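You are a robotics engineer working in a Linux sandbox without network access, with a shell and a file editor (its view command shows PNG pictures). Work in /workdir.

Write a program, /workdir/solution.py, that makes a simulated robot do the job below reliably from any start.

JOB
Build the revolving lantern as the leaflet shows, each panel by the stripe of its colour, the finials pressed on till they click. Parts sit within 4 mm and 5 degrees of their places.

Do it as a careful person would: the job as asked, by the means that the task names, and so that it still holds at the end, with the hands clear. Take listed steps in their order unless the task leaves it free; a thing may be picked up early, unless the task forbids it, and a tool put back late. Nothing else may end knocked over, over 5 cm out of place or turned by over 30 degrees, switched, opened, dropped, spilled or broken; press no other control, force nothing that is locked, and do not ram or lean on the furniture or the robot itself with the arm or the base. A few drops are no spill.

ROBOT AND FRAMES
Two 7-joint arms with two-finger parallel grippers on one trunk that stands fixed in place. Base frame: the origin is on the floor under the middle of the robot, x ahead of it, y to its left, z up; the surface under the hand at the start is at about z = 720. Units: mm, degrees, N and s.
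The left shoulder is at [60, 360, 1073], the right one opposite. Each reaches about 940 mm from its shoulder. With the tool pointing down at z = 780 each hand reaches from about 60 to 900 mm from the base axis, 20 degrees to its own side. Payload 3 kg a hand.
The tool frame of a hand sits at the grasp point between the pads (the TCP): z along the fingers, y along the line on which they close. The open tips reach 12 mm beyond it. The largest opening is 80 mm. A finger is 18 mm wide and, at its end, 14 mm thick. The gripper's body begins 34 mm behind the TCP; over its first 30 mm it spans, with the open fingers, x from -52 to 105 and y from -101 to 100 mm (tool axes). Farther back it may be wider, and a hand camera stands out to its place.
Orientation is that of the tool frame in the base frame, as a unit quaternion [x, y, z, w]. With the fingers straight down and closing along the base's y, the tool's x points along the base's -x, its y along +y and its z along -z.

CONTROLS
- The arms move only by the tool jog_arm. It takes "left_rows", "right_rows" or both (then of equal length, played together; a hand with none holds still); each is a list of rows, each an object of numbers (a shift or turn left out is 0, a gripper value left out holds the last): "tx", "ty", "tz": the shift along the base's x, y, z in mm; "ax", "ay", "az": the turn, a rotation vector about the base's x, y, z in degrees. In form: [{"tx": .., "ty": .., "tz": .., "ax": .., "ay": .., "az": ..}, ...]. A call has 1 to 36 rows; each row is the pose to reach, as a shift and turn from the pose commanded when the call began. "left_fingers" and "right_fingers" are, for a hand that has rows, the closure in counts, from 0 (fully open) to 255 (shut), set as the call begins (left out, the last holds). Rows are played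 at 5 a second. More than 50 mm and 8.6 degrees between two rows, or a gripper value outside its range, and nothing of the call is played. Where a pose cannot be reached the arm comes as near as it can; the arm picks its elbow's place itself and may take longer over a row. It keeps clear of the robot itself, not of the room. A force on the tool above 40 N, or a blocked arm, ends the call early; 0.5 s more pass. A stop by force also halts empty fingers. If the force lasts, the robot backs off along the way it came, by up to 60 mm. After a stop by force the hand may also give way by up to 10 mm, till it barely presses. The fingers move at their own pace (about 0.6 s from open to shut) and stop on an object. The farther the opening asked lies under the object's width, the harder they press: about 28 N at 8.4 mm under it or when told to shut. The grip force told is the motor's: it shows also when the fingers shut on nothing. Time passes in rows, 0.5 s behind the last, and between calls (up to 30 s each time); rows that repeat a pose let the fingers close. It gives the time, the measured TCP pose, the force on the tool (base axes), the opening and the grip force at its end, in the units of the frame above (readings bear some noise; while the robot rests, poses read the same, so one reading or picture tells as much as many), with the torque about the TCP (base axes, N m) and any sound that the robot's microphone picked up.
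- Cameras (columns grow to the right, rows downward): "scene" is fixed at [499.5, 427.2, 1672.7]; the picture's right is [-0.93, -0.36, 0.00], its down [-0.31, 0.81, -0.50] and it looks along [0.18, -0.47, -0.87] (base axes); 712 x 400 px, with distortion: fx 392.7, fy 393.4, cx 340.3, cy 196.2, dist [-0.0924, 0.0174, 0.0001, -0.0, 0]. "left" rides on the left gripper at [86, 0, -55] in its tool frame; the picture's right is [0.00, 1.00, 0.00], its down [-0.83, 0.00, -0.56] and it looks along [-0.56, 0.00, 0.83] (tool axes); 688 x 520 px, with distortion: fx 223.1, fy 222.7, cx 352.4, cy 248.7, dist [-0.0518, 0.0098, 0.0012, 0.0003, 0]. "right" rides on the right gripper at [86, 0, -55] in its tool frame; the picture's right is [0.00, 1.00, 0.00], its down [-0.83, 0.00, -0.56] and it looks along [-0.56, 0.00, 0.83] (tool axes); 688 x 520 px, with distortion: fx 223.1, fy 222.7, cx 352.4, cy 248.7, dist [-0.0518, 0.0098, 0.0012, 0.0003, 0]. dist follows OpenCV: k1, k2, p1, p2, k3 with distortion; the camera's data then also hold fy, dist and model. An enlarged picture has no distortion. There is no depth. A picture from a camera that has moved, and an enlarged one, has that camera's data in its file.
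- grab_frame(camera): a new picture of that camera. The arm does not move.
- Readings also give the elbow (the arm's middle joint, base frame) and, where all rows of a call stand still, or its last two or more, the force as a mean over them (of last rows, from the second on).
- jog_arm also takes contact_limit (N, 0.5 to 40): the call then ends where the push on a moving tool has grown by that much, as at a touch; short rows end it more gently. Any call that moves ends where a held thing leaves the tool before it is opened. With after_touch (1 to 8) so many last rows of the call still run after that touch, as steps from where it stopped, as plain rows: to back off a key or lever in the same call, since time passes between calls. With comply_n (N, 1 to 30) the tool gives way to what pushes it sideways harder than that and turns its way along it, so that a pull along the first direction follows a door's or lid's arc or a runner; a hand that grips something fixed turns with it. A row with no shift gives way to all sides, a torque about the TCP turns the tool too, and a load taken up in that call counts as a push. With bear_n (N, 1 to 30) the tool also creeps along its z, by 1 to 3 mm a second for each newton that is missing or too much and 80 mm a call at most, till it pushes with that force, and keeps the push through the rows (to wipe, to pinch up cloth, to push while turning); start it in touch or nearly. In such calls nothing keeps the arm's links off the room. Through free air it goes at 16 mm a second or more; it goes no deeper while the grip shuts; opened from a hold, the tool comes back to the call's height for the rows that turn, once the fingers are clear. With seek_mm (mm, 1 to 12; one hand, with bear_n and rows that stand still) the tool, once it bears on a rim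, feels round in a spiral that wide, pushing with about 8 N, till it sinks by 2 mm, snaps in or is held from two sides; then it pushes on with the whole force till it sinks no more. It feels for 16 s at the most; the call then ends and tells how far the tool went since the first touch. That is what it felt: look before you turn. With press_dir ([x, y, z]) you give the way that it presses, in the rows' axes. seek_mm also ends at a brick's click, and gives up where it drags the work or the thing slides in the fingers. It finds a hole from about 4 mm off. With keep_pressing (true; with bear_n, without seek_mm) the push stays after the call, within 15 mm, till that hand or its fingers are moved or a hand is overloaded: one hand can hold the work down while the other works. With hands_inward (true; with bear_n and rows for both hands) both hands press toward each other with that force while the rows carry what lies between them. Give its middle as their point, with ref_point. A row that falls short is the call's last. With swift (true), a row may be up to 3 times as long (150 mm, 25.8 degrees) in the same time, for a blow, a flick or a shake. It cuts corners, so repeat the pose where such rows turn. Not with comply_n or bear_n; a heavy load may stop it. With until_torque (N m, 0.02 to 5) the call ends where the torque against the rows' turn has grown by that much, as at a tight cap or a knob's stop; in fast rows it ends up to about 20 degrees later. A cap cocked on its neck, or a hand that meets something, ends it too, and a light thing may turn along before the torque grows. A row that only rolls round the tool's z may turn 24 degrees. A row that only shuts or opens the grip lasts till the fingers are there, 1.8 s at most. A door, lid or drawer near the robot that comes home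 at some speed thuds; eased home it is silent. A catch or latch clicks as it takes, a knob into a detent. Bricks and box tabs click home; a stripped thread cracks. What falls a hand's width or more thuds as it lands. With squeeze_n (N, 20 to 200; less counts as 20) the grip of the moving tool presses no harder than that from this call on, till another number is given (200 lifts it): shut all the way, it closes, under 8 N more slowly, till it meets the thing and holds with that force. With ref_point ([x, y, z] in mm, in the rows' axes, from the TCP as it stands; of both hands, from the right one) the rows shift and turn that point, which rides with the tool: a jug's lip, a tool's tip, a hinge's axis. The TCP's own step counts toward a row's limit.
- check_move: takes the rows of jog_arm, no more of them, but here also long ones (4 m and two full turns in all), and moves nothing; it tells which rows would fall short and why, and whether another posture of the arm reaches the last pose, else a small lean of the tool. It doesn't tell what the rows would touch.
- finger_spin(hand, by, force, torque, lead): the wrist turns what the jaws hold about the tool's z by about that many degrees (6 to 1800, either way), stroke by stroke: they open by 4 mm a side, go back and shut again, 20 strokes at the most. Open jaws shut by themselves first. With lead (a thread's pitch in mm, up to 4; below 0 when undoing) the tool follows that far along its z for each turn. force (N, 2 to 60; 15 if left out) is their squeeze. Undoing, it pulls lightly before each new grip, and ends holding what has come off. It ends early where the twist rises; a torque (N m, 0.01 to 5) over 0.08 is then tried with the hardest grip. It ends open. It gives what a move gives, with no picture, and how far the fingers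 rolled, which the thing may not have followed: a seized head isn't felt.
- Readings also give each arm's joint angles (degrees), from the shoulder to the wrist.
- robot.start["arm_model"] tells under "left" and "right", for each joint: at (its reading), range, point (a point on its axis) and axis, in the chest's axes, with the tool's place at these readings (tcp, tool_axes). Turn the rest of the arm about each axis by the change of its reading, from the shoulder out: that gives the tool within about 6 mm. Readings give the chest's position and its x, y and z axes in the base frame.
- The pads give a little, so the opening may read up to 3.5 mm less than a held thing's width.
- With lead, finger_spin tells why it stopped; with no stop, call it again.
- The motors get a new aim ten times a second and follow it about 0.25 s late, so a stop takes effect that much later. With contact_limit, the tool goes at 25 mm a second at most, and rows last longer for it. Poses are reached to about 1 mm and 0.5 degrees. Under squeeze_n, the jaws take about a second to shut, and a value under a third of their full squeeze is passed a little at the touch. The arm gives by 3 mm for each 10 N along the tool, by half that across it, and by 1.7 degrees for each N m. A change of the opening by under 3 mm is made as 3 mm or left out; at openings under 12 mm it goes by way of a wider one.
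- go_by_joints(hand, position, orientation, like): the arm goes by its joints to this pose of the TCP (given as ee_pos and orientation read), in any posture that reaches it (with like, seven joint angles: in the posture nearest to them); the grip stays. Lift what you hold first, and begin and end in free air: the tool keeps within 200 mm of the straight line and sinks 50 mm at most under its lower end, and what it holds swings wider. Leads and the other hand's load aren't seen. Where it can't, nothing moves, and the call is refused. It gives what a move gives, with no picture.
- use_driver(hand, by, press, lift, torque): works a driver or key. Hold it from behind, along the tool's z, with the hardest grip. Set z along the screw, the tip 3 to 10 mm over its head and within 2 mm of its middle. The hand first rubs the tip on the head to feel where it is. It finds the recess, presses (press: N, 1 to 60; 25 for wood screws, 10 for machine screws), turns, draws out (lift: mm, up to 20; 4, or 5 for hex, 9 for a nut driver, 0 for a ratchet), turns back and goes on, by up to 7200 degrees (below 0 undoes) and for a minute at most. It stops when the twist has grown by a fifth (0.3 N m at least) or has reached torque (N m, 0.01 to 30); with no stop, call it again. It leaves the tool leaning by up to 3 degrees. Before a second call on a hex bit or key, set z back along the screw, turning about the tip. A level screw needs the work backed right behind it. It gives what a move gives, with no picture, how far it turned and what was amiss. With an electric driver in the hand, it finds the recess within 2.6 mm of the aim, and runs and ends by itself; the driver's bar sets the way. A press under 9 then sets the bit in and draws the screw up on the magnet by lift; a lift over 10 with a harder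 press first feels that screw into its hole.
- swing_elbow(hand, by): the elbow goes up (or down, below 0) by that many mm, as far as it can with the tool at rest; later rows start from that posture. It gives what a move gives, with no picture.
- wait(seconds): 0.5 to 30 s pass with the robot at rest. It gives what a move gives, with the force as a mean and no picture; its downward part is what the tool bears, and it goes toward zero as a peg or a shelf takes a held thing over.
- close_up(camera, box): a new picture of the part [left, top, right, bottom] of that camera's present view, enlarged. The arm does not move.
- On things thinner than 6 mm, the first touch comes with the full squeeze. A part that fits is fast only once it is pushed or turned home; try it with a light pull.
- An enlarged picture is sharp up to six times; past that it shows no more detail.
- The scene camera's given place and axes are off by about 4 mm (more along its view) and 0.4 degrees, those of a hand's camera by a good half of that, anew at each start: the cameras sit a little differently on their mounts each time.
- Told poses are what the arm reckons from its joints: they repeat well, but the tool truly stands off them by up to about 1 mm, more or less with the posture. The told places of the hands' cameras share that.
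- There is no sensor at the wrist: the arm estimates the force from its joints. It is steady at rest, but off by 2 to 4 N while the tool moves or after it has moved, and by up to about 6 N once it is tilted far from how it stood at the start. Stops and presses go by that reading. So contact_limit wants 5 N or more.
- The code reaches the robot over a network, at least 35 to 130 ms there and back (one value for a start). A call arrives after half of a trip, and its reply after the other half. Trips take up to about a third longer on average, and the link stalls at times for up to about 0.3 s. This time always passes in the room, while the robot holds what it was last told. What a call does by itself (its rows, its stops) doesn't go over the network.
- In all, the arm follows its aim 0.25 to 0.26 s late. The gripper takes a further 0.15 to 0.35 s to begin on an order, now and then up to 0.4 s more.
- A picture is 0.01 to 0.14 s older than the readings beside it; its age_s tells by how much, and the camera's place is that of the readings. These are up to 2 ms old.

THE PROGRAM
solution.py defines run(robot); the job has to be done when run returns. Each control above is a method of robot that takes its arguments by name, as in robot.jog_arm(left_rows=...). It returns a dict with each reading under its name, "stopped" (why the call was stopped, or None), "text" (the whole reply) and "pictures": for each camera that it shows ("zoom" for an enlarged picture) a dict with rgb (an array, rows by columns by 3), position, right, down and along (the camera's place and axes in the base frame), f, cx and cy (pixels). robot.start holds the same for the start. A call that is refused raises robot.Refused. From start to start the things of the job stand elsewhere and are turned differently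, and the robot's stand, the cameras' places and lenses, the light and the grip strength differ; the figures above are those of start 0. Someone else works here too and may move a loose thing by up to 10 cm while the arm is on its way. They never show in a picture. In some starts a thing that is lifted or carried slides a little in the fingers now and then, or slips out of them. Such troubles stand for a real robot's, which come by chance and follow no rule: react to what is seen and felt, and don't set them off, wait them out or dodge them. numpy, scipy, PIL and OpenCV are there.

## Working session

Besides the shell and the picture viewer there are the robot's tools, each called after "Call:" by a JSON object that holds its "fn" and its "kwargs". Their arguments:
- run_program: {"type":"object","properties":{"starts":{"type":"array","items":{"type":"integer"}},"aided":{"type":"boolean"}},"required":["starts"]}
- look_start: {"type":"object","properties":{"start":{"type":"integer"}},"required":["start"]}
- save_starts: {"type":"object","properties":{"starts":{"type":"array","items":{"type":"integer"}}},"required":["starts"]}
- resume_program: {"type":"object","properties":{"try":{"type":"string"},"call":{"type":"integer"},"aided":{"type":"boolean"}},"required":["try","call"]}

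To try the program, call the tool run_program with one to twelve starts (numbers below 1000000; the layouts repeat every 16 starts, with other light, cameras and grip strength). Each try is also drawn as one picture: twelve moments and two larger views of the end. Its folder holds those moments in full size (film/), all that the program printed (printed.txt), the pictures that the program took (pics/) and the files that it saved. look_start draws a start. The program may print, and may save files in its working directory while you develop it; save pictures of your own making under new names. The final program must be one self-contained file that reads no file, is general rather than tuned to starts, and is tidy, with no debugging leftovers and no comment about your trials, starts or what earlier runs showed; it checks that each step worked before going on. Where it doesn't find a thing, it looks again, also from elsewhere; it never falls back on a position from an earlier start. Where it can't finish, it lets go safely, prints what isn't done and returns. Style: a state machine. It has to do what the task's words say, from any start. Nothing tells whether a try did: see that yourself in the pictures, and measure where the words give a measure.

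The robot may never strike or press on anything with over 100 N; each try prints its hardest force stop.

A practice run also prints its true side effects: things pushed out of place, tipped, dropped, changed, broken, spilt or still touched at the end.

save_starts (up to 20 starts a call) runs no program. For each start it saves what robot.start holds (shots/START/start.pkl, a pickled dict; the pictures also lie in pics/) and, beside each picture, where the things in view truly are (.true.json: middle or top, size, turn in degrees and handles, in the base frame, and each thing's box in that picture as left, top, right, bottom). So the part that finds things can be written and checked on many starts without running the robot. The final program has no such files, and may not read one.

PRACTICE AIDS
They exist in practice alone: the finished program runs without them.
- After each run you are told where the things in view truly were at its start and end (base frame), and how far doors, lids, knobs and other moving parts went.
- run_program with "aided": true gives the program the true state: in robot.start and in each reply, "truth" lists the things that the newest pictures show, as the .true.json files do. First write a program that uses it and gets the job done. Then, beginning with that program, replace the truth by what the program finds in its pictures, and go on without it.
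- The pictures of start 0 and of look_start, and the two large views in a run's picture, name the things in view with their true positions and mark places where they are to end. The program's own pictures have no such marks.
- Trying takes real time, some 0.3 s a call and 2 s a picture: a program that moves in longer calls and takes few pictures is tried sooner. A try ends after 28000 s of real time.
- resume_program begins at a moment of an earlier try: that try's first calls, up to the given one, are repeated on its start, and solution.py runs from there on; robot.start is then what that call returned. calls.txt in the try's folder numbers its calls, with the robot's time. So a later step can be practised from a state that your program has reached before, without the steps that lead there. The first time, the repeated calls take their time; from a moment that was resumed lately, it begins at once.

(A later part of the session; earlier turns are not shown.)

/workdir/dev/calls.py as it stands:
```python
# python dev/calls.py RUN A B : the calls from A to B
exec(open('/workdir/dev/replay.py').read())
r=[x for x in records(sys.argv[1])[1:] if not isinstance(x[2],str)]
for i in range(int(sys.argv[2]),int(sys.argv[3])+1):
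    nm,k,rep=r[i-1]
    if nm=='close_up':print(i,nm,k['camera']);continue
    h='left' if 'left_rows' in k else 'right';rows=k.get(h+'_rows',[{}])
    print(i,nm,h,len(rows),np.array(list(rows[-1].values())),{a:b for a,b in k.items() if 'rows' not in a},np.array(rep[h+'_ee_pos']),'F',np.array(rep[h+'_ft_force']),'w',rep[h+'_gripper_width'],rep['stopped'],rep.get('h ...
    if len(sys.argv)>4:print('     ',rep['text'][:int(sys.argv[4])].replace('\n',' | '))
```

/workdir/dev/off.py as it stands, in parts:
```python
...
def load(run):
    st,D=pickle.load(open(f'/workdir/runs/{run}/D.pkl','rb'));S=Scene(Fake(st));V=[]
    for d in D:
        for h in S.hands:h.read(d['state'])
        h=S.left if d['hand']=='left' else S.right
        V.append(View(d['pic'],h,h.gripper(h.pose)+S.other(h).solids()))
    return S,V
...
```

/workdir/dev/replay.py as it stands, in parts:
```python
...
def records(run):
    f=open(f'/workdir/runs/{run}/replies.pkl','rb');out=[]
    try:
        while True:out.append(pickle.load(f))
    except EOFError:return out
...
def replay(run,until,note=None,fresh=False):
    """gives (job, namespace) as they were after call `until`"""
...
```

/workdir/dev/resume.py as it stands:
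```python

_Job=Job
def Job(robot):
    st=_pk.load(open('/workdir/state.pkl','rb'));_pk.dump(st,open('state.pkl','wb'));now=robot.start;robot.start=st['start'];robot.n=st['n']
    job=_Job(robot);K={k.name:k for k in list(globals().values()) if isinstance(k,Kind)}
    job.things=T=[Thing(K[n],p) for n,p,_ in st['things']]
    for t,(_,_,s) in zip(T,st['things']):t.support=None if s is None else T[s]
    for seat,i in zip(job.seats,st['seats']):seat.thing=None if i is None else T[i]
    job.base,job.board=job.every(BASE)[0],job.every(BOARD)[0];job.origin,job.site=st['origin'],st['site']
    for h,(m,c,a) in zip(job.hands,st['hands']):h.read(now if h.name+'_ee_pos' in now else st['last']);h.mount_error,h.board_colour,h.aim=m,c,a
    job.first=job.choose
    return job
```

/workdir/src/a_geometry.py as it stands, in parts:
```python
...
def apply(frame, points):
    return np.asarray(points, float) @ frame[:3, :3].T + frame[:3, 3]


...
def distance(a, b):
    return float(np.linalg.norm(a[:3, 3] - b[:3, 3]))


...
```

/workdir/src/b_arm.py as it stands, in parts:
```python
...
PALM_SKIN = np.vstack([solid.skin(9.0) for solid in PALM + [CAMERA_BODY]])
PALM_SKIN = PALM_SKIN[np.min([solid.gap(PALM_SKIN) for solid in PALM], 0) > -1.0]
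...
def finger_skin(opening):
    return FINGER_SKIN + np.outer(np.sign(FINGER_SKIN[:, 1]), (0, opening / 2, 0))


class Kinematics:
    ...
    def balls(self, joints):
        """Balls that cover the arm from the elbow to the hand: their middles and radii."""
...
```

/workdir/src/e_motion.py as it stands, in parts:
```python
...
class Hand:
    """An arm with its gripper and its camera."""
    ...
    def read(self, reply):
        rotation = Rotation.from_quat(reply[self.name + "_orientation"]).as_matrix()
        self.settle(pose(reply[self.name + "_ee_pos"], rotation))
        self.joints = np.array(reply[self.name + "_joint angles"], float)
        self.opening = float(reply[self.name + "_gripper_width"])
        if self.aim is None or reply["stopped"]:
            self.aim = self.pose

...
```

```bash
cd /workdir; cat > /tmp/t.py <<'E'
exec(open('/workdir/dev/replay.py').read())
exec(''.join(open(f).read() for f in sorted(glob.glob('/workdir/src/*.py'))))
import re
def parts(h):
    m,r=h.arm.balls(h.joints);return m[0],r
def segd(a,b,c,d):
    s=np.linspace(0,1,25)[:,None];P=a+(b-a)*s;Q=c+(d-c)*s
    return np.linalg.norm(P[:,None]-Q[None],axis=2).min()
rows=[]
for run in sorted(os.listdir('/workdir/runs')):
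    if not os.path.exists(f'/workdir/runs/{run}/replies.pkl') or run<'014':continue
    R=records(run);st=R[0]
    if 'arm_model' not in st or 'left' not in st['pictures']: st=pickle.load(open('/workdir/shots/12/start.pkl','rb'))
    r=[x for x in R[1:] if not isinstance(x[2],str)]
    L,Rr=Hand(st,'left'),Hand(st,'right');last=None
    for i,x in enumerate(r):
        if x[0]!='jog_arm':continue
        L.read(x[2]);Rr.read(x[2])
        key=np.r_[L.joints,Rr.joints]
        meet='meet the other arm' in x[2]['text']
        if last is not None and np.abs(key-last[0]).max()<3 and meet==last[1]:continue
        last=key,meet
        if distance(L.pose,Rr.pose)>600:continue
        (ml,rl),(mr,rr)=parts(L),parts(Rr)
        D=np.linalg.norm(ml[:,None]-mr[None],axis=2)-rl[:,None]-rr[None]
        bb=D.min();ij=np.unravel_index(D.argmin(),D.shape)
        sk=np.vstack([PALM_SKIN,finger_skin(40)])
        sl,sr=apply(L.pose,sk),apply(Rr.pose,sk)
        hb=(np.linalg.norm(sl[:,None]-mr[None],axis=2)-rr).min();bh=(np.linalg.norm(sr[:,None]-ml[None],axis=2)-rl).min()
        hh=np.linalg.norm(sl[::2,None]-sr[None,::2],axis=2).min()
        rows.append((min(bb,hb,bh,hh),meet,run,i+1,round(bb),tuple(map(int,ij)),round(hb),round(bh),round(hh)))
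rows.sort()
for x in rows:
    if x[1] or x[0]<42:print('%.0f'%x[0],*x[1:])
print(len(rows),np.percentile([x[0] for x in rows],[5,10,25,50]))
E
python /tmp/t.py
```

```text
-4 False 018_start19 51 9 (9, 15) -4 138 69
12 False 018_start16 461 12 (17, 19) 34 132 36
12 True 018_start16 464 12 (17, 19) 34 132 36
15 False 018_start20 760 81 (0, 4) 107 21 15
15 False 018_start20 682 82 (0, 4) 107 22 15
15 False 018_start20 877 81 (0, 4) 107 21 15
15 False 018_start20 643 82 (0, 4) 108 27 15
16 False 018_start20 721 81 (0, 4) 107 22 16
16 False 018_start21 179 156 (5, 9) 122 58 16
16 False 018_start20 799 83 (0, 4) 109 22 16
16 False 018_start20 838 82 (0, 4) 107 22 16
19 False 018_start19 53 19 (9, 10) 20 130 56
19 False 018_start20 236 177 (4, 9) 100 126 19
19 False 018_start20 193 179 (4, 9) 100 126 19
19 False 018_start20 288 82 (12, 4) 117 19 22
19 False 017_start16 215 124 (12, 9) 98 60 19
20 False 018_start16 550 107 (12, 9) 66 117 20
20 False 018_start20 279 176 (4, 9) 100 127 20
20 False 018_start16 256 149 (12, 9) 120 71 20
21 False 018_start20 202 82 (12, 4) 117 21 21
21 False 017_start16 270 58 (17, 5) 116 56 21
21 False 018_start20 245 83 (12, 4) 117 21 21
21 False 018_start16 165 120 (12, 9) 111 68 21
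22 False 017_start16 195 133 (12, 9) 105 65 22
22 False 018_start20 156 86 (12, 4) 116 23 22
22 False 018_start16 226 46 (17, 5) 118 57 22
22 False 018_start16 156 115 (12, 9) 106 65 22
22 False 017_start16 300 158 (12, 9) 121 74 22
22 True 018_start16 468 23 (18, 19) 22 131 36
23 False 018_start19 49 23 (9, 10) 23 132 58
23 False 014_start12 253 163 (4, 4) 62 99 23
23 False 018_start16 467 23 (18, 19) 23 131 36
23 False 018_start19 56 23 (9, 10) 30 121 56
23 False 017_start16 212 130 (12, 9) 113 60 23
25 False 016_start12 7 143 (9, 9) 63 130 25
25 False 018_start17 238 152 (12, 9) 128 102 25
26 False 014_start12 237 161 (4, 4) 59 99 26
26 False 017_start16 171 128 (12, 5) 87 117 26
26 True 015_start12 61 136 (4, 9) 53 117 26
26 False 014_start12 252 154 (4, 5) 53 105 26
26 False 018_start16 196 147 (12, 5) 64 125 26
26 False 017_start16 207 146 (12, 9) 122 74 26
26 False 018_start16 450 89 (15, 11) 199 26 100
27 False 018_start16 296 170 (0, 9) 134 92 27
27 False 016_start12 101 97 (12, 9) 118 45 27
27 False 018_start17 253 151 (12, 17) 128 107 27
27 True 018_start20 438 158 (12, 9) 58 131 27
28 False 018_start16 193 156 (12, 0) 58 132 28
28 False 017_start16 240 151 (12, 5) 65 127 28
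28 False 017_start16 237 158 (12, 0) 59 133 28
28 False 017_start16 340 172 (0, 9) 134 94 28
28 False 015_start12 74 146 (4, 9) 74 112 28
29 False 017_start16 325 171 (0, 9) 137 92 29
29 False 018_start17 250 148 (12, 9) 131 94 29
29 False 018_start20 437 159 (12, 9) 60 134 29
29 False 015_start12 65 144 (4, 9) 66 120 29
29 False 018_start17 163 157 (12, 5) 75 126 29
29 False 015_start12 63 140 (4, 5) 56 121 29
29 False 018_start17 104 107 (12, 0) 56 129 29
29 False 018_start16 281 172 (0, 9) 138 92 29
30 False 017_start16 225 152 (12, 5) 74 125 30
30 False 018_start17 175 168 (12, 5) 64 137 30
30 False 018_start16 268 139 (12, 4) 121 51 30
30 False 014_start12 236 179 (4, 5) 76 136 30
30 False 018_start16 181 155 (12, 5) 76 127 30
30 False 016_start12 13 145 (9, 9) 64 130 30
31 False 018_start17 172 159 (12, 5) 73 130 31
32 False 018_start17 178 160 (12, 5) 71 131 32
33 False 018_start19 59 33 (9, 10) 49 113 67
33 False 018_start20 147 146 (4, 9) 68 139 33
33 False 015_start12 71 147 (4, 9) 61 128 33
33 False 018_start16 422 54 (12, 18) 33 157 56
34 False 018_start20 96 145 (12, 5) 99 122 34
35 False 018_start16 661 112 (12, 5) 99 72 35
35 False 017_start16 337 171 (0, 9) 145 90 35
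35 False 018_start21 206 158 (4, 9) 95 143 35
35 True 016_start12 34 136 (4, 9) 63 138 35
36 False 014_start12 276 116 (12, 5) 93 99 36
36 False 014_start12 279 118 (12, 5) 106 88 36
36 False 014_start12 264 115 (12, 5) 100 88 36
37 False 018_start16 224 37 (17, 5) 148 49 54
37 False 014_start12 195 164 (12, 5) 80 133 37
37 False 017_start16 360 131 (12, 9) 88 133 37
37 False 018_start20 382 164 (12, 5) 82 132 37
37 False 017_start16 466 77 (12, 18) 37 157 57
37 False 018_start16 228 37 (17, 5) 146 49 54
38 False 014_start12 301 159 (12, 5) 98 139 38
38 False 014_start12 186 167 (12, 5) 83 133 38
39 False 018_start20 468 109 (12, 5) 105 85 39
39 False 018_start16 343 78 (11, 0) 44 131 39
39 False 018_start20 506 158 (12, 9) 97 141 39
39 False 014_start12 289 158 (12, 5) 104 130 39
39 False 017_start16 350 128 (12, 9) 103 125 39
39 False 017_start16 377 82 (10, 0) 43 131 39
39 False 018_start20 387 174 (12, 5) 74 143 39
40 False 018_start16 294 172 (0, 9) 149 89 40
40 False 018_start20 390 165 (12, 5) 80 135 40
40 False 018_start16 526 102 (12, 9) 53 118 40
40 False 014_start12 198 172 (12, 5) 75 141 40
40 False 018_start20 375 168 (12, 5) 86 135 40
41 False 018_start16 319 128 (12, 9) 104 126 41
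41 False 014_start12 304 160 (12, 5) 109 129 41
41 False 016_start12 81 210 (4, 5) 100 153 41
41 False 018_start20 519 138 (0, 19) 85 132 41
41 False 017_start16 149 95 (4, 9) 65 114 41
41 False 018_start20 508 160 (12, 5) 110 129 41
42 False 017_start16 122 61 (4, 9) 60 107 42
42 False 017_start16 148 84 (4, 9) 59 112 42
42 False 014_start12 315 177 (4, 9) 101 133 42
42 False 016_start12 75 211 (4, 9) 102 153 42
42 True 017_start16 123 62 (4, 9) 42 116 45
50 True 016_start12 65 157 (12, 9) 64 164 50
57 True 017_start16 170 164 (4, 9) 57 179 80
59 True 017_start16 168 152 (4, 0) 60 177 59
63 True 018_start17 113 139 (12, 18) 70 180 63
63 True 017_start16 167 153 (4, 9) 69 166 63
66 True 018_start16 102 86 (5, 18) 66 192 113
953 [ 27.6  39.5  67.1 169.3]
```

```bash
cd /workdir; tail -22 runs/018_start19/log.txt | cut -c1-200; python dev/calls.py 018_start19 44 63; cat dev/why.py; grep -n "no way" runs/018*/log.txt runs/017*/log.txt | cut -c1-150 | head -20
```

```text
#41 grip width 16.40 off [ 0.1 -0.2 -0.1]
#48 aside finial [-183.7 -158.9   13. ] tilt 0 q 0.63 off [-1.2  1.  -1.5]
#48 task finial [-114.3  104.1    7.8] tilt 87 right c12.7 to [-182.8 -219.9    2. ] tilt 8 z [ 2.5  2.9 -9.3] [ 7.3  4.2 -5.4] t=104 real=271 cpu=53
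#50 confirm quality 0.68 moved [-0.4 -1.8  1.1]
#52 grip width 16.50 off [-0.2  0.3  0.2]
#53 PRINT Trouble: the left hand finds no way to [ 420.  470. 1120.].
#53 recover
#54 PRINT Trouble: the left hand finds no way to [ 420.  470. 1120.].
#54 recover
#55 PRINT Trouble: the left hand finds no way to [ 420.  470. 1120.].
#55 recover
#56 PRINT Trouble: the left hand finds no way to [ 420.  470. 1120.].
#56 recover
#57 PRINT Trouble: the left hand finds no way to [ 420.  470. 1120.].
#57 recover
#58 PRINT Trouble: the left hand finds no way to [ 420.  470. 1120.].
#58 recover
#59 PRINT Trouble: the left hand finds no way to [ 420.  470. 1120.].
#59 finish
#60 PRINT Trouble: the left hand finds no way to [ 420.  470. 1120.].
#63 PRINT Not in place: tea light, tea light, spindle, carousel, post, post, post, post, red panel, yellow panel, yellow panel, red panel, crown, finial, finial, finial, finial.
end t=148 real=368 cpu=58
44 jog_arm left 3 [  0.   0. -30.   0.  -0.  -0.] {'contact_limit': 7.0} [ 621.7 -239.8  760.9] F [-1.3 -0.5  0.3] w 16.4 None None
45 jog_arm left 6 [  0.   0. -10.   0.  -0.  -0.] {'contact_limit': 7.0} [ 621.8 -239.5  751.2] F [ 0.1 -0.3  0.7] w 16.4 None None
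46 jog_arm left 1 [ 0.  0.  0.  0. -0. -0.] {'left_fingers': 147} [ 621.8 -239.5  751.2] F [-0.3 -0.4  0.3] w 33.4 None None
47 jog_arm left 5 [ 0. -0. 40.  0. -0. -0.] {'contact_limit': 14.0} [ 621.6 -240.3  790.7] F [-1.7 -1.2 -0.3] w 33.4 None None
48 close_up left
49 jog_arm right 18 [-150.   361.6 -250.5   47.6   10.  -100. ] {'right_fingers': 147} [692.6  21.3 787. ] F [-0.8  0.4 -1.8] w 34.1 None None
50 close_up right
51 jog_arm right 7 [ -0.5  -1.8 -39.    0.7  -0.6  -0.4] {'contact_limit': 8.0} [692.1  19.5 748.4] F [-0.4  0.2  0.4] w 34.1 None None
52 jog_arm right 1 [0. 0. 0. 0. 0. 0.] {'right_fingers': 255} [691.9  19.8 748.3] F [-0.7 -0.1 -1.4] w 16.5 None None
53 jog_arm right 5 [-0.  0. 40.  0.  0.  0.] {'contact_limit': 14.0} [691.8  19.7 787.6] F [ 0.   0.3 -0.6] w 16.5 None None
54 jog_arm right 2 [ 0.  0. 10.  0.  0.  0.] {'contact_limit': 14.0} [691.9  19.7 797.7] F [ 0.  -0.3 -1.4] w 16.4 None None
55 jog_arm right 2 [ 0.  0. 10.  0.  0.  0.] {'contact_limit': 14.0} [692.2  20.  808.3] F [-0.8 -0.3 -0.3] w 16.4 None None
56 jog_arm right 2 [ 0.  0. 10.  0.  0.  0.] {'contact_limit': 14.0} [692.1  20.  818.1] F [-0.1  0.6 -0.9] w 16.4 None None
57 jog_arm right 2 [ 0.  0. 10.  0.  0.  0.] {'contact_limit': 14.0} [692.   20.2 828.1] F [-0.1  0.8 -0.5] w 16.4 None None
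58 jog_arm right 2 [ 0.  0. 10.  0.  0.  0.] {'contact_limit': 14.0} [692.   20.  838.6] F [-0.8  0.4  1.4] w 16.4 None None
59 jog_arm right 2 [ 0.  0. 10.  0.  0.  0.] {'contact_limit': 14.0} [692.3  20.  848.4] F [-0.6 -0.6 -0.9] w 16.4 None None
60 jog_arm right 2 [ 0.  0. 10.  0.  0.  0.] {'contact_limit': 14.0} [692.3  20.2 858.5] F [-0.6  0.5 -1.8] w 16.4 None None
61 jog_arm right 17 [-272.1 -489.5  261.9   -9.9   21.8  -48.1] {} [ 419.8 -470.  1120.2] F [ 0.6 -0.5 -0.5] w 16.5 None None
62 jog_arm left 24 [-147.5  699.1  332.2  -78.    -0.3  145.3] {} [ 474.   458.7 1122.7] F [ 0.1 -0.2  2.4] w 33.4 None None
63 jog_arm left 3 [-54.1  10.9  -3.   -7.4  -0.6  13.2] {} [ 420.   470.3 1120.3] F [-0.5 -0.3  0.4] w 33.4 None None
# why no route: python dev/why.py RUN CALL
exec(open('/workdir/dev/replay.py').read())
run,n=sys.argv[1],int(sys.argv[2])
class Halt(BaseException):pass
def note(self,what,*a,**k):
    if what=='state' and k['name']=='recover' and self.robot.n>=n:raise Stop()
job,G=replay(run,10**6,note);globals().update({k:v for k,v in G.items() if k!='print'})
hand=job.task.hand;st=job.task.place if hand.load else job.task.pick;target,posture=st.above,st.posture
print('at',hand.pose[:3,3],hand.joints,'to',target[:3,3],target[:3,2]*10,target[:3,0]*10,posture,'load',hand.load and hand.load.kind.name)
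named=[(t.kind.name,t.solids()) for t in job.things if t is not hand.load]+[('table',[TABLE]),('other',job.other(hand).solids())]
def worst(j):return min((round(next(job.clearances(hand,j[None],hand.opening if hand.load else st.opening,s)),1),nm) for nm,s in named)
print('ends',worst(hand.joints),worst(posture))
for h in (860,980,1100):
    p=[hand.arm.follow(j,[hand.arm.within_reach(shifted(t,max(0,h-t[2,3])*UP))]) for t,j in((hand.pose,hand.joints),(target,posture))]
    print(h,[None if x is None else [worst(j) for j in x[1::2]] for x in p])
    if all(x is not None for x in p):print('  mid',min(worst(j) for j in np.linspace(p[0][-1],p[1][-1],20)))
runs/018_start16/log.txt:28:#44 PRINT Trouble: the right hand finds no way to [575.  28. 792.].
runs/018_start16/log.txt:51:#105 PRINT Trouble: the left hand finds no way to [ 420.  470. 1120.].
runs/018_start19/log.txt:36:#53 PRINT Trouble: the left hand finds no way to [ 420.  470. 1120.].
runs/018_start19/log.txt:38:#54 PRINT Trouble: the left hand finds no way to [ 420.  470. 1120.].
runs/018_start19/log.txt:40:#55 PRINT Trouble: the left hand finds no way to [ 420.  470. 1120.].
runs/018_start19/log.txt:42:#56 PRINT Trouble: the left hand finds no way to [ 420.  470. 1120.].
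runs/018_start19/log.txt:44:#57 PRINT Trouble: the left hand finds no way to [ 420.  470. 1120.].
runs/018_start19/log.txt:46:#58 PRINT Trouble: the left hand finds no way to [ 420.  470. 1120.].
runs/018_start19/log.txt:48:#59 PRINT Trouble: the left hand finds no way to [ 420.  470. 1120.].
runs/018_start19/log.txt:50:#60 PRINT Trouble: the left hand finds no way to [ 420.  470. 1120.].
runs/017_start17/log.txt:27:#34 PRINT Trouble: the right hand finds no way to [627.  10. 791.].
runs/017_start17/log.txt:29:#35 PRINT Trouble: the right hand finds no way to [627.  10. 791.].
runs/017_start17/log.txt:31:#37 PRINT Trouble: the right hand finds no way to [627.  10. 791.].
runs/017_start17/log.txt:37:#50 PRINT Trouble: the right hand finds no way to [627.  10. 791.].
runs/017_start17/log.txt:39:#51 PRINT Trouble: the right hand finds no way to [627.  10. 791.].
runs/017_start17/log.txt:41:#53 PRINT Trouble: the right hand finds no way to [627.  10. 791.].
runs/017_start17/log.txt:47:#66 PRINT Trouble: the right hand finds no way to [627.  10. 791.].
runs/017_start19/log.txt:30:#39 PRINT Trouble: the left hand finds no way to [688. -28. 788.].
runs/017_start19/log.txt:33:#40 PRINT Trouble: the left hand finds no way to [688. -28. 788.].
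runs/017_start19/log.txt:36:#42 PRINT Trouble: the left hand finds no way to [688. -28. 788.].
```

```bash
cd /workdir; python dev/calls.py 018_start17 256 266 | cut -c1-330; grep -n -E "^#2[56][0-9]|^   #2[56]" runs/018_start17/log.txt | cut -c1-200; ls runs/018_start17/pics | sed -n '150,175p' | tr '\n' ' '
```

```text
256 jog_arm left 18 [-296.2  541.3  211.1    0.1   10.4   -0.6] {} [ 420.4  469.4 1120. ] F [ 1.7 -0.4 -0.3] w 34.7 None None
257 jog_arm right 18 [-74.4 445.1  11.9 -61.1 -19.7   1.1] {'right_fingers': 143} [663.9 220.8 901.7] F [ 0.2 -1.7  2.1] w 34.7 None None
258 close_up right
259 jog_arm right 7 [  1.   -0.8 -40.9  -0.   -0.2  -1.5] {'contact_limit': 8.0} [665.3 219.5 859.7] F [ 1.1 -0.6  2.5] w 34.7 None None
260 jog_arm right 1 [0. 0. 0. 0. 0. 0.] {'right_fingers': 255} [665.3 219.5 859.7] F [ 1.3 -0.4  2.3] w 18.9 None None
261 jog_arm right 5 [ 0.  -0.1 40.   0.   0.   0. ] {'contact_limit': 14.0} [664.6 219.4 899.8] F [-0.3 -1.2 -0.1] w 18.9 None None
262 jog_arm right 18 [  48.3 -407.2    0.6   -0.3   -0.1   -1.4] {} [ 740.3   23.9 1065.1] F [-0.5 -1.   1.4] w 0.0 stopped in row 9 (right hand): the held thing left the tool; the commanded pose is now the measured one thud
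263 jog_arm right 1 [0. 0. 0. 0. 0. 0.] {'right_fingers': 143} [ 740.4   23.6 1065. ] F [-0.7 -0.9  1.9] w 35.0 None None
264 jog_arm right 2 [ 0.  0. 10.  0.  0.  0.] {'contact_limit': 14.0} [ 740.8   23.5 1075.2] F [0.3 0.1 1.8] w 35.0 None None
265 jog_arm right 16 [-320.3 -493.9   44.9    0.5   31.3    0.8] {} [ 419.9 -470.  1119.7] F [ 0.5 -0.1 -0.2] w 35.0 None None
266 jog_arm left 16 [ 294.7 -454.  -188.7   -0.2  -19.8   -1.1] {} [714.1  16.1 932.6] F [2.3 1.1 0.1] w 34.7 None None
117:#251 lower left [ 0.2 -0.3  0.5]
118:#255 gauge q 0.80 fq 0.71 own [ 0.7 -0.  -0.5  0.2  0.6  0.1] whole [ 0.1  0.1  0.  -0. ]
119:#255 inspect off 0.63 turned 0.40 at [-58.   57.8   8.2]
120:#255 task post [-144.3  350.8   79.3] tilt 0 right c2.7 to [-94.5 -58.1   7.9] tilt 0 z [ 5.   0.2 -8.7] [ 5.  -0.1 -8.6] t=410 real=1145 cpu=54
121:#258 confirm quality 0.73 moved [ 1.2 -1.  -0.9]
122:#260 grip width 18.90 off [ 0.3 -0.  -0.8]
123:   #262 jog_arm stopped=stopped in row 9 (right hand): the held thing left the tool; the comma heard=thud
124:#262 PRINT Trouble: a post has slipped out of the fingers.
125:#262 recover
230_zoom.png 236_zoom.json 236_zoom.png 237_zoom.json 237_zoom.png 239_zoom.json 239_zoom.png 246_zoom.json 246_zoom.png 247_zoom.json 247_zoom.png 249_zoom.json 249_zoom.png 250_zoom.json 250_zoom.png 255_zoom.json 255_zoom.png 256_zoom.json 256_zoom.png 261_zoom.json 261_zoom.png 262_zoom.json 262_zoom.png 266_zoom.json 266_zoom.png 273_zoom.json 
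```

View /workdir/runs/018_start17/film.png

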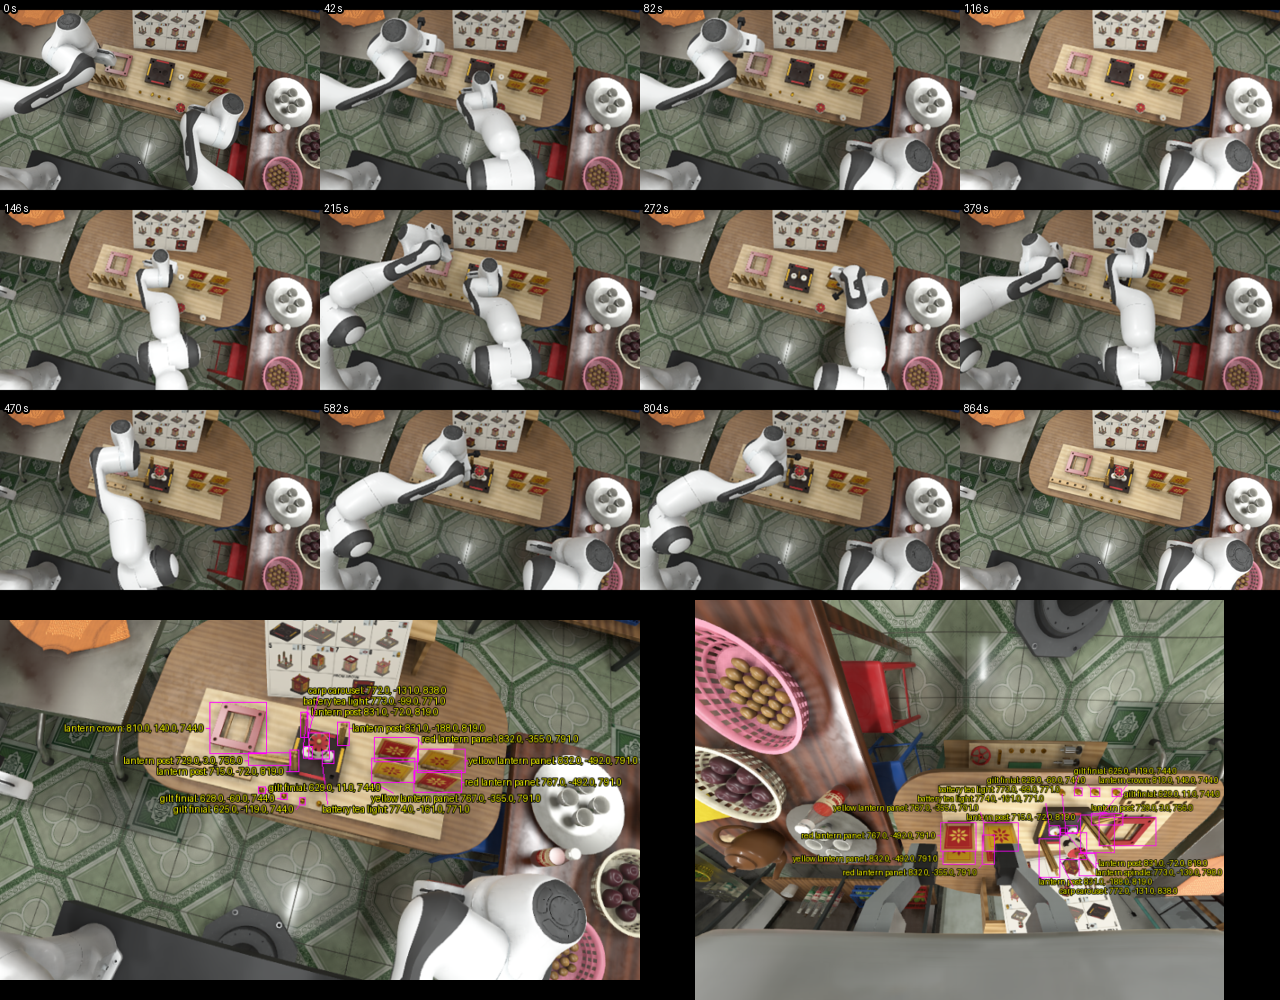

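```bash
cd /workdir; for s in 20 21 24; do echo == $s; grep -A12 -m1 -E "task .*tilt 12" runs/018_start$s/log.txt | grep -v " find " | cut -c1-210; done; ls runs/018_start2{0,1,4}/ov | grep aside | tr '\n' ' '
```

```text
== 20
#112 task red panel [  21.6 -226.4   58.8] tilt 2 right c5.2 to [ -13.3 -186.3    0.7] tilt 12 z [ -0.3   0.  -10. ] [ 2.1 -0.  -9.8] t=261 real=649 cpu=90
#114 confirm quality 0.69 moved [ 0.9  1.7 -0.4]
#116 grip width 2.50 off [-0.3 -0.4  0.4]
   #120 jog_arm stopped=stopped in row 4 (right hand): the force on the tool changed by as muc heard=None
   #121 jog_arm stopped=stopped in row 4 (right hand): the force on the tool changed by as muc heard=None
#124 aside red panel [ -31.7 -186.9   80.7] tilt 15 q 0.17 off [-3.4 -0.1 22.9]
== 21
#131 task red panel [  21.4 -224.9   57.8] tilt 1 right c5.9 to [ -13.4 -184.7    2. ] tilt 12 z [ -0.2  -0.1 -10. ] [ 2.1  0.  -9.8] t=254 real=641 cpu=76
#133 confirm quality 0.65 moved [ 0.7 -0.2 -0.6]
#135 grip width 2.40 off [ 0.3 -0.2  0.4]
#142 aside red panel [ -30.6 -184.4   59.1] tilt 12 q 0.31 off [-4.6  0.6 -0.5]
== 24
#118 task red panel [  23.1 -224.2   58.8] tilt 2 right c6.8 to [ -13.  -184.5    1. ] tilt 12 z [ -0.3   0.  -10. ] [ 2.1  0.  -9.8] t=232 real=573 cpu=61
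#120 confirm quality 0.66 moved [-1.1  0.6  0.1]
#122 grip width 2.20 off [ 0.3  0.3 -0.2]
#130 aside red panel [ -30.4 -183.9   58.4] tilt 14 q 0.30 off [-3.6 -0.4  0.1]
037_aside.jpg 054_aside.jpg 067_aside.jpg 089_aside.jpg 124_aside.jpg 040_aside.jpg 064_aside.jpg 075_aside.jpg 086_aside.jpg 142_aside.jpg 038_aside.jpg 049_aside.jpg 061_aside.jpg 073_aside.jpg 130_aside.jpg 
```

```bash
cd /workdir; python - <<'E'
import cv2,numpy as np
ims=[cv2.imread(f'runs/018_start{s}/ov/{n}.jpg') for s,n in ((20,'114_confirm'),(20,'124_aside'),(21,'142_aside'),(24,'130_aside'))]
cv2.imwrite('m0.jpg',cv2.resize(np.vstack([np.hstack(ims[:2]),np.hstack(ims[2:])]),None,fx=.85,fy=.85,interpolation=cv2.INTER_AREA))
E
python dev/calls.py 018_start20 115 124 | cut -c1-200;python dev/calls.py 018_start21 136 142 | cut -c1-200; grep -E "find (red|yellow)" runs/018_start20/log.txt | head -6
```

```text
115 jog_arm right 7 [ -0.4   1.8 -40.3  -0.1   0.1   0. ] {'contact_limit': 8.0} [ 784.  -443.4  843. ] F [ 0.6 -0.4 -0.2] w 18.8 None None
116 jog_arm right 1 [0. 0. 0. 0. 0. 0.] {'right_fingers': 255} [ 784.  -443.5  843.1] F [ 0.6 -0.4 -0.3] w 2.5 None None
117 jog_arm right 5 [ 1.4 -0.  40.   0.   0.   0. ] {'contact_limit': 14.0} [ 785.7 -443.6  882.5] F [-1.7  0.7 -1.1] w 2.2 None None
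118 jog_arm right 24 [-61.4 104.   97.4 -12.6  -2.3 164.2] {} [ 723.8 -340.2  979.5] F [ 0.8 -0.8 -0.1] w 2.2 None None
119 jog_arm right 8 [ -8.9  10.9 -99.2  -3.   -1.2  15.1] {} [ 715.  -327.8  880.5] F [ 1.5 -0.5 -2.5] w 2.2 None None
120 jog_arm right 4 [  8.3  -0.  -29.1   0.    0.    0. ] {'contact_limit': 7.0} [ 720.8 -329.1  865.4] F [ 0.2  1.  -0.1] w 2.2 stopped in row 4 (right hand): the force on the tool changed by as much
121 jog_arm right 11 [  2.7   0.5 -23.8   0.1  -0.2   0.1] {'contact_limit': 7.0} [ 720.5 -327.3  863.8] F [ 1.9  1.8 -0.1] w 2.2 stopped in row 4 (right hand): the force on the tool changed by as muc
122 jog_arm right 1 [0. 0. 0. 0. 0. 0.] {'right_fingers': 194} [ 720.  -328.4  863.8] F [ 0.7  0.6 -1. ] w 19.3 None None
123 jog_arm right 5 [-8.4  0.  39.1  0.   0.   0. ] {'contact_limit': 14.0} [ 711.3 -328.6  903. ] F [0.8 0.6 0. ] w 19.3 None None
124 close_up right
136 jog_arm right 5 [ 1.3  0.  40.   0.   0.   0. ] {'contact_limit': 14.0} [ 836.2 -369.2  881.2] F [0.6 0.3 0.4] w 2.4 None None
137 jog_arm right 5 [-70.5  40.3   0.7   0.2 -13.9   0.2] {} [ 764.9 -328.7  882.2] F [1.9 0.5 0.2] w 2.4 None None
138 jog_arm right 4 [  8.3   0.  -29.1  -0.   -0.    0. ] {'contact_limit': 7.0} [ 773.3 -328.8  853.3] F [ 0.7 -0.5  0.8] w 2.4 None None
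139 jog_arm right 5 [  0.   0. -10.   0.   0.   0.] {'contact_limit': 7.0} [ 774.  -329.1  843.1] F [0.9 0.6 1.1] w 2.4 None None
140 jog_arm right 1 [0. 0. 0. 0. 0. 0.] {'right_fingers': 194} [ 773.3 -328.5  842.7] F [1.2 0.1 1.3] w 19.4 None None
141 jog_arm right 5 [-8.3 -0.  39.1  0.   0.   0. ] {'contact_limit': 14.0} [ 765. -329.  882.] F [1.6 0.8 0.2] w 19.4 None None
142 close_up right
#26 find red panel [ 716.1 -543.6  789.9] tilt 2 score 0.78 quality 0.62
#26 find red panel [ 781.6 -406.7  790.2] tilt 2 score 0.71 quality 0.57
#26 find yellow panel [ 716.3 -406.7  790. ] tilt 2 score 0.82 quality 0.59
#26 find yellow panel [ 780.7 -544.   790.5] tilt 1 score 0.76 quality 0.49
#133 find red panel [ -47.  -156.5   47.6] tilt 1 score 0.72 quality 0.21
#133 find red panel [ -24.8 -159.9   47.8] tilt 1 score 0.67 quality 0.18
```

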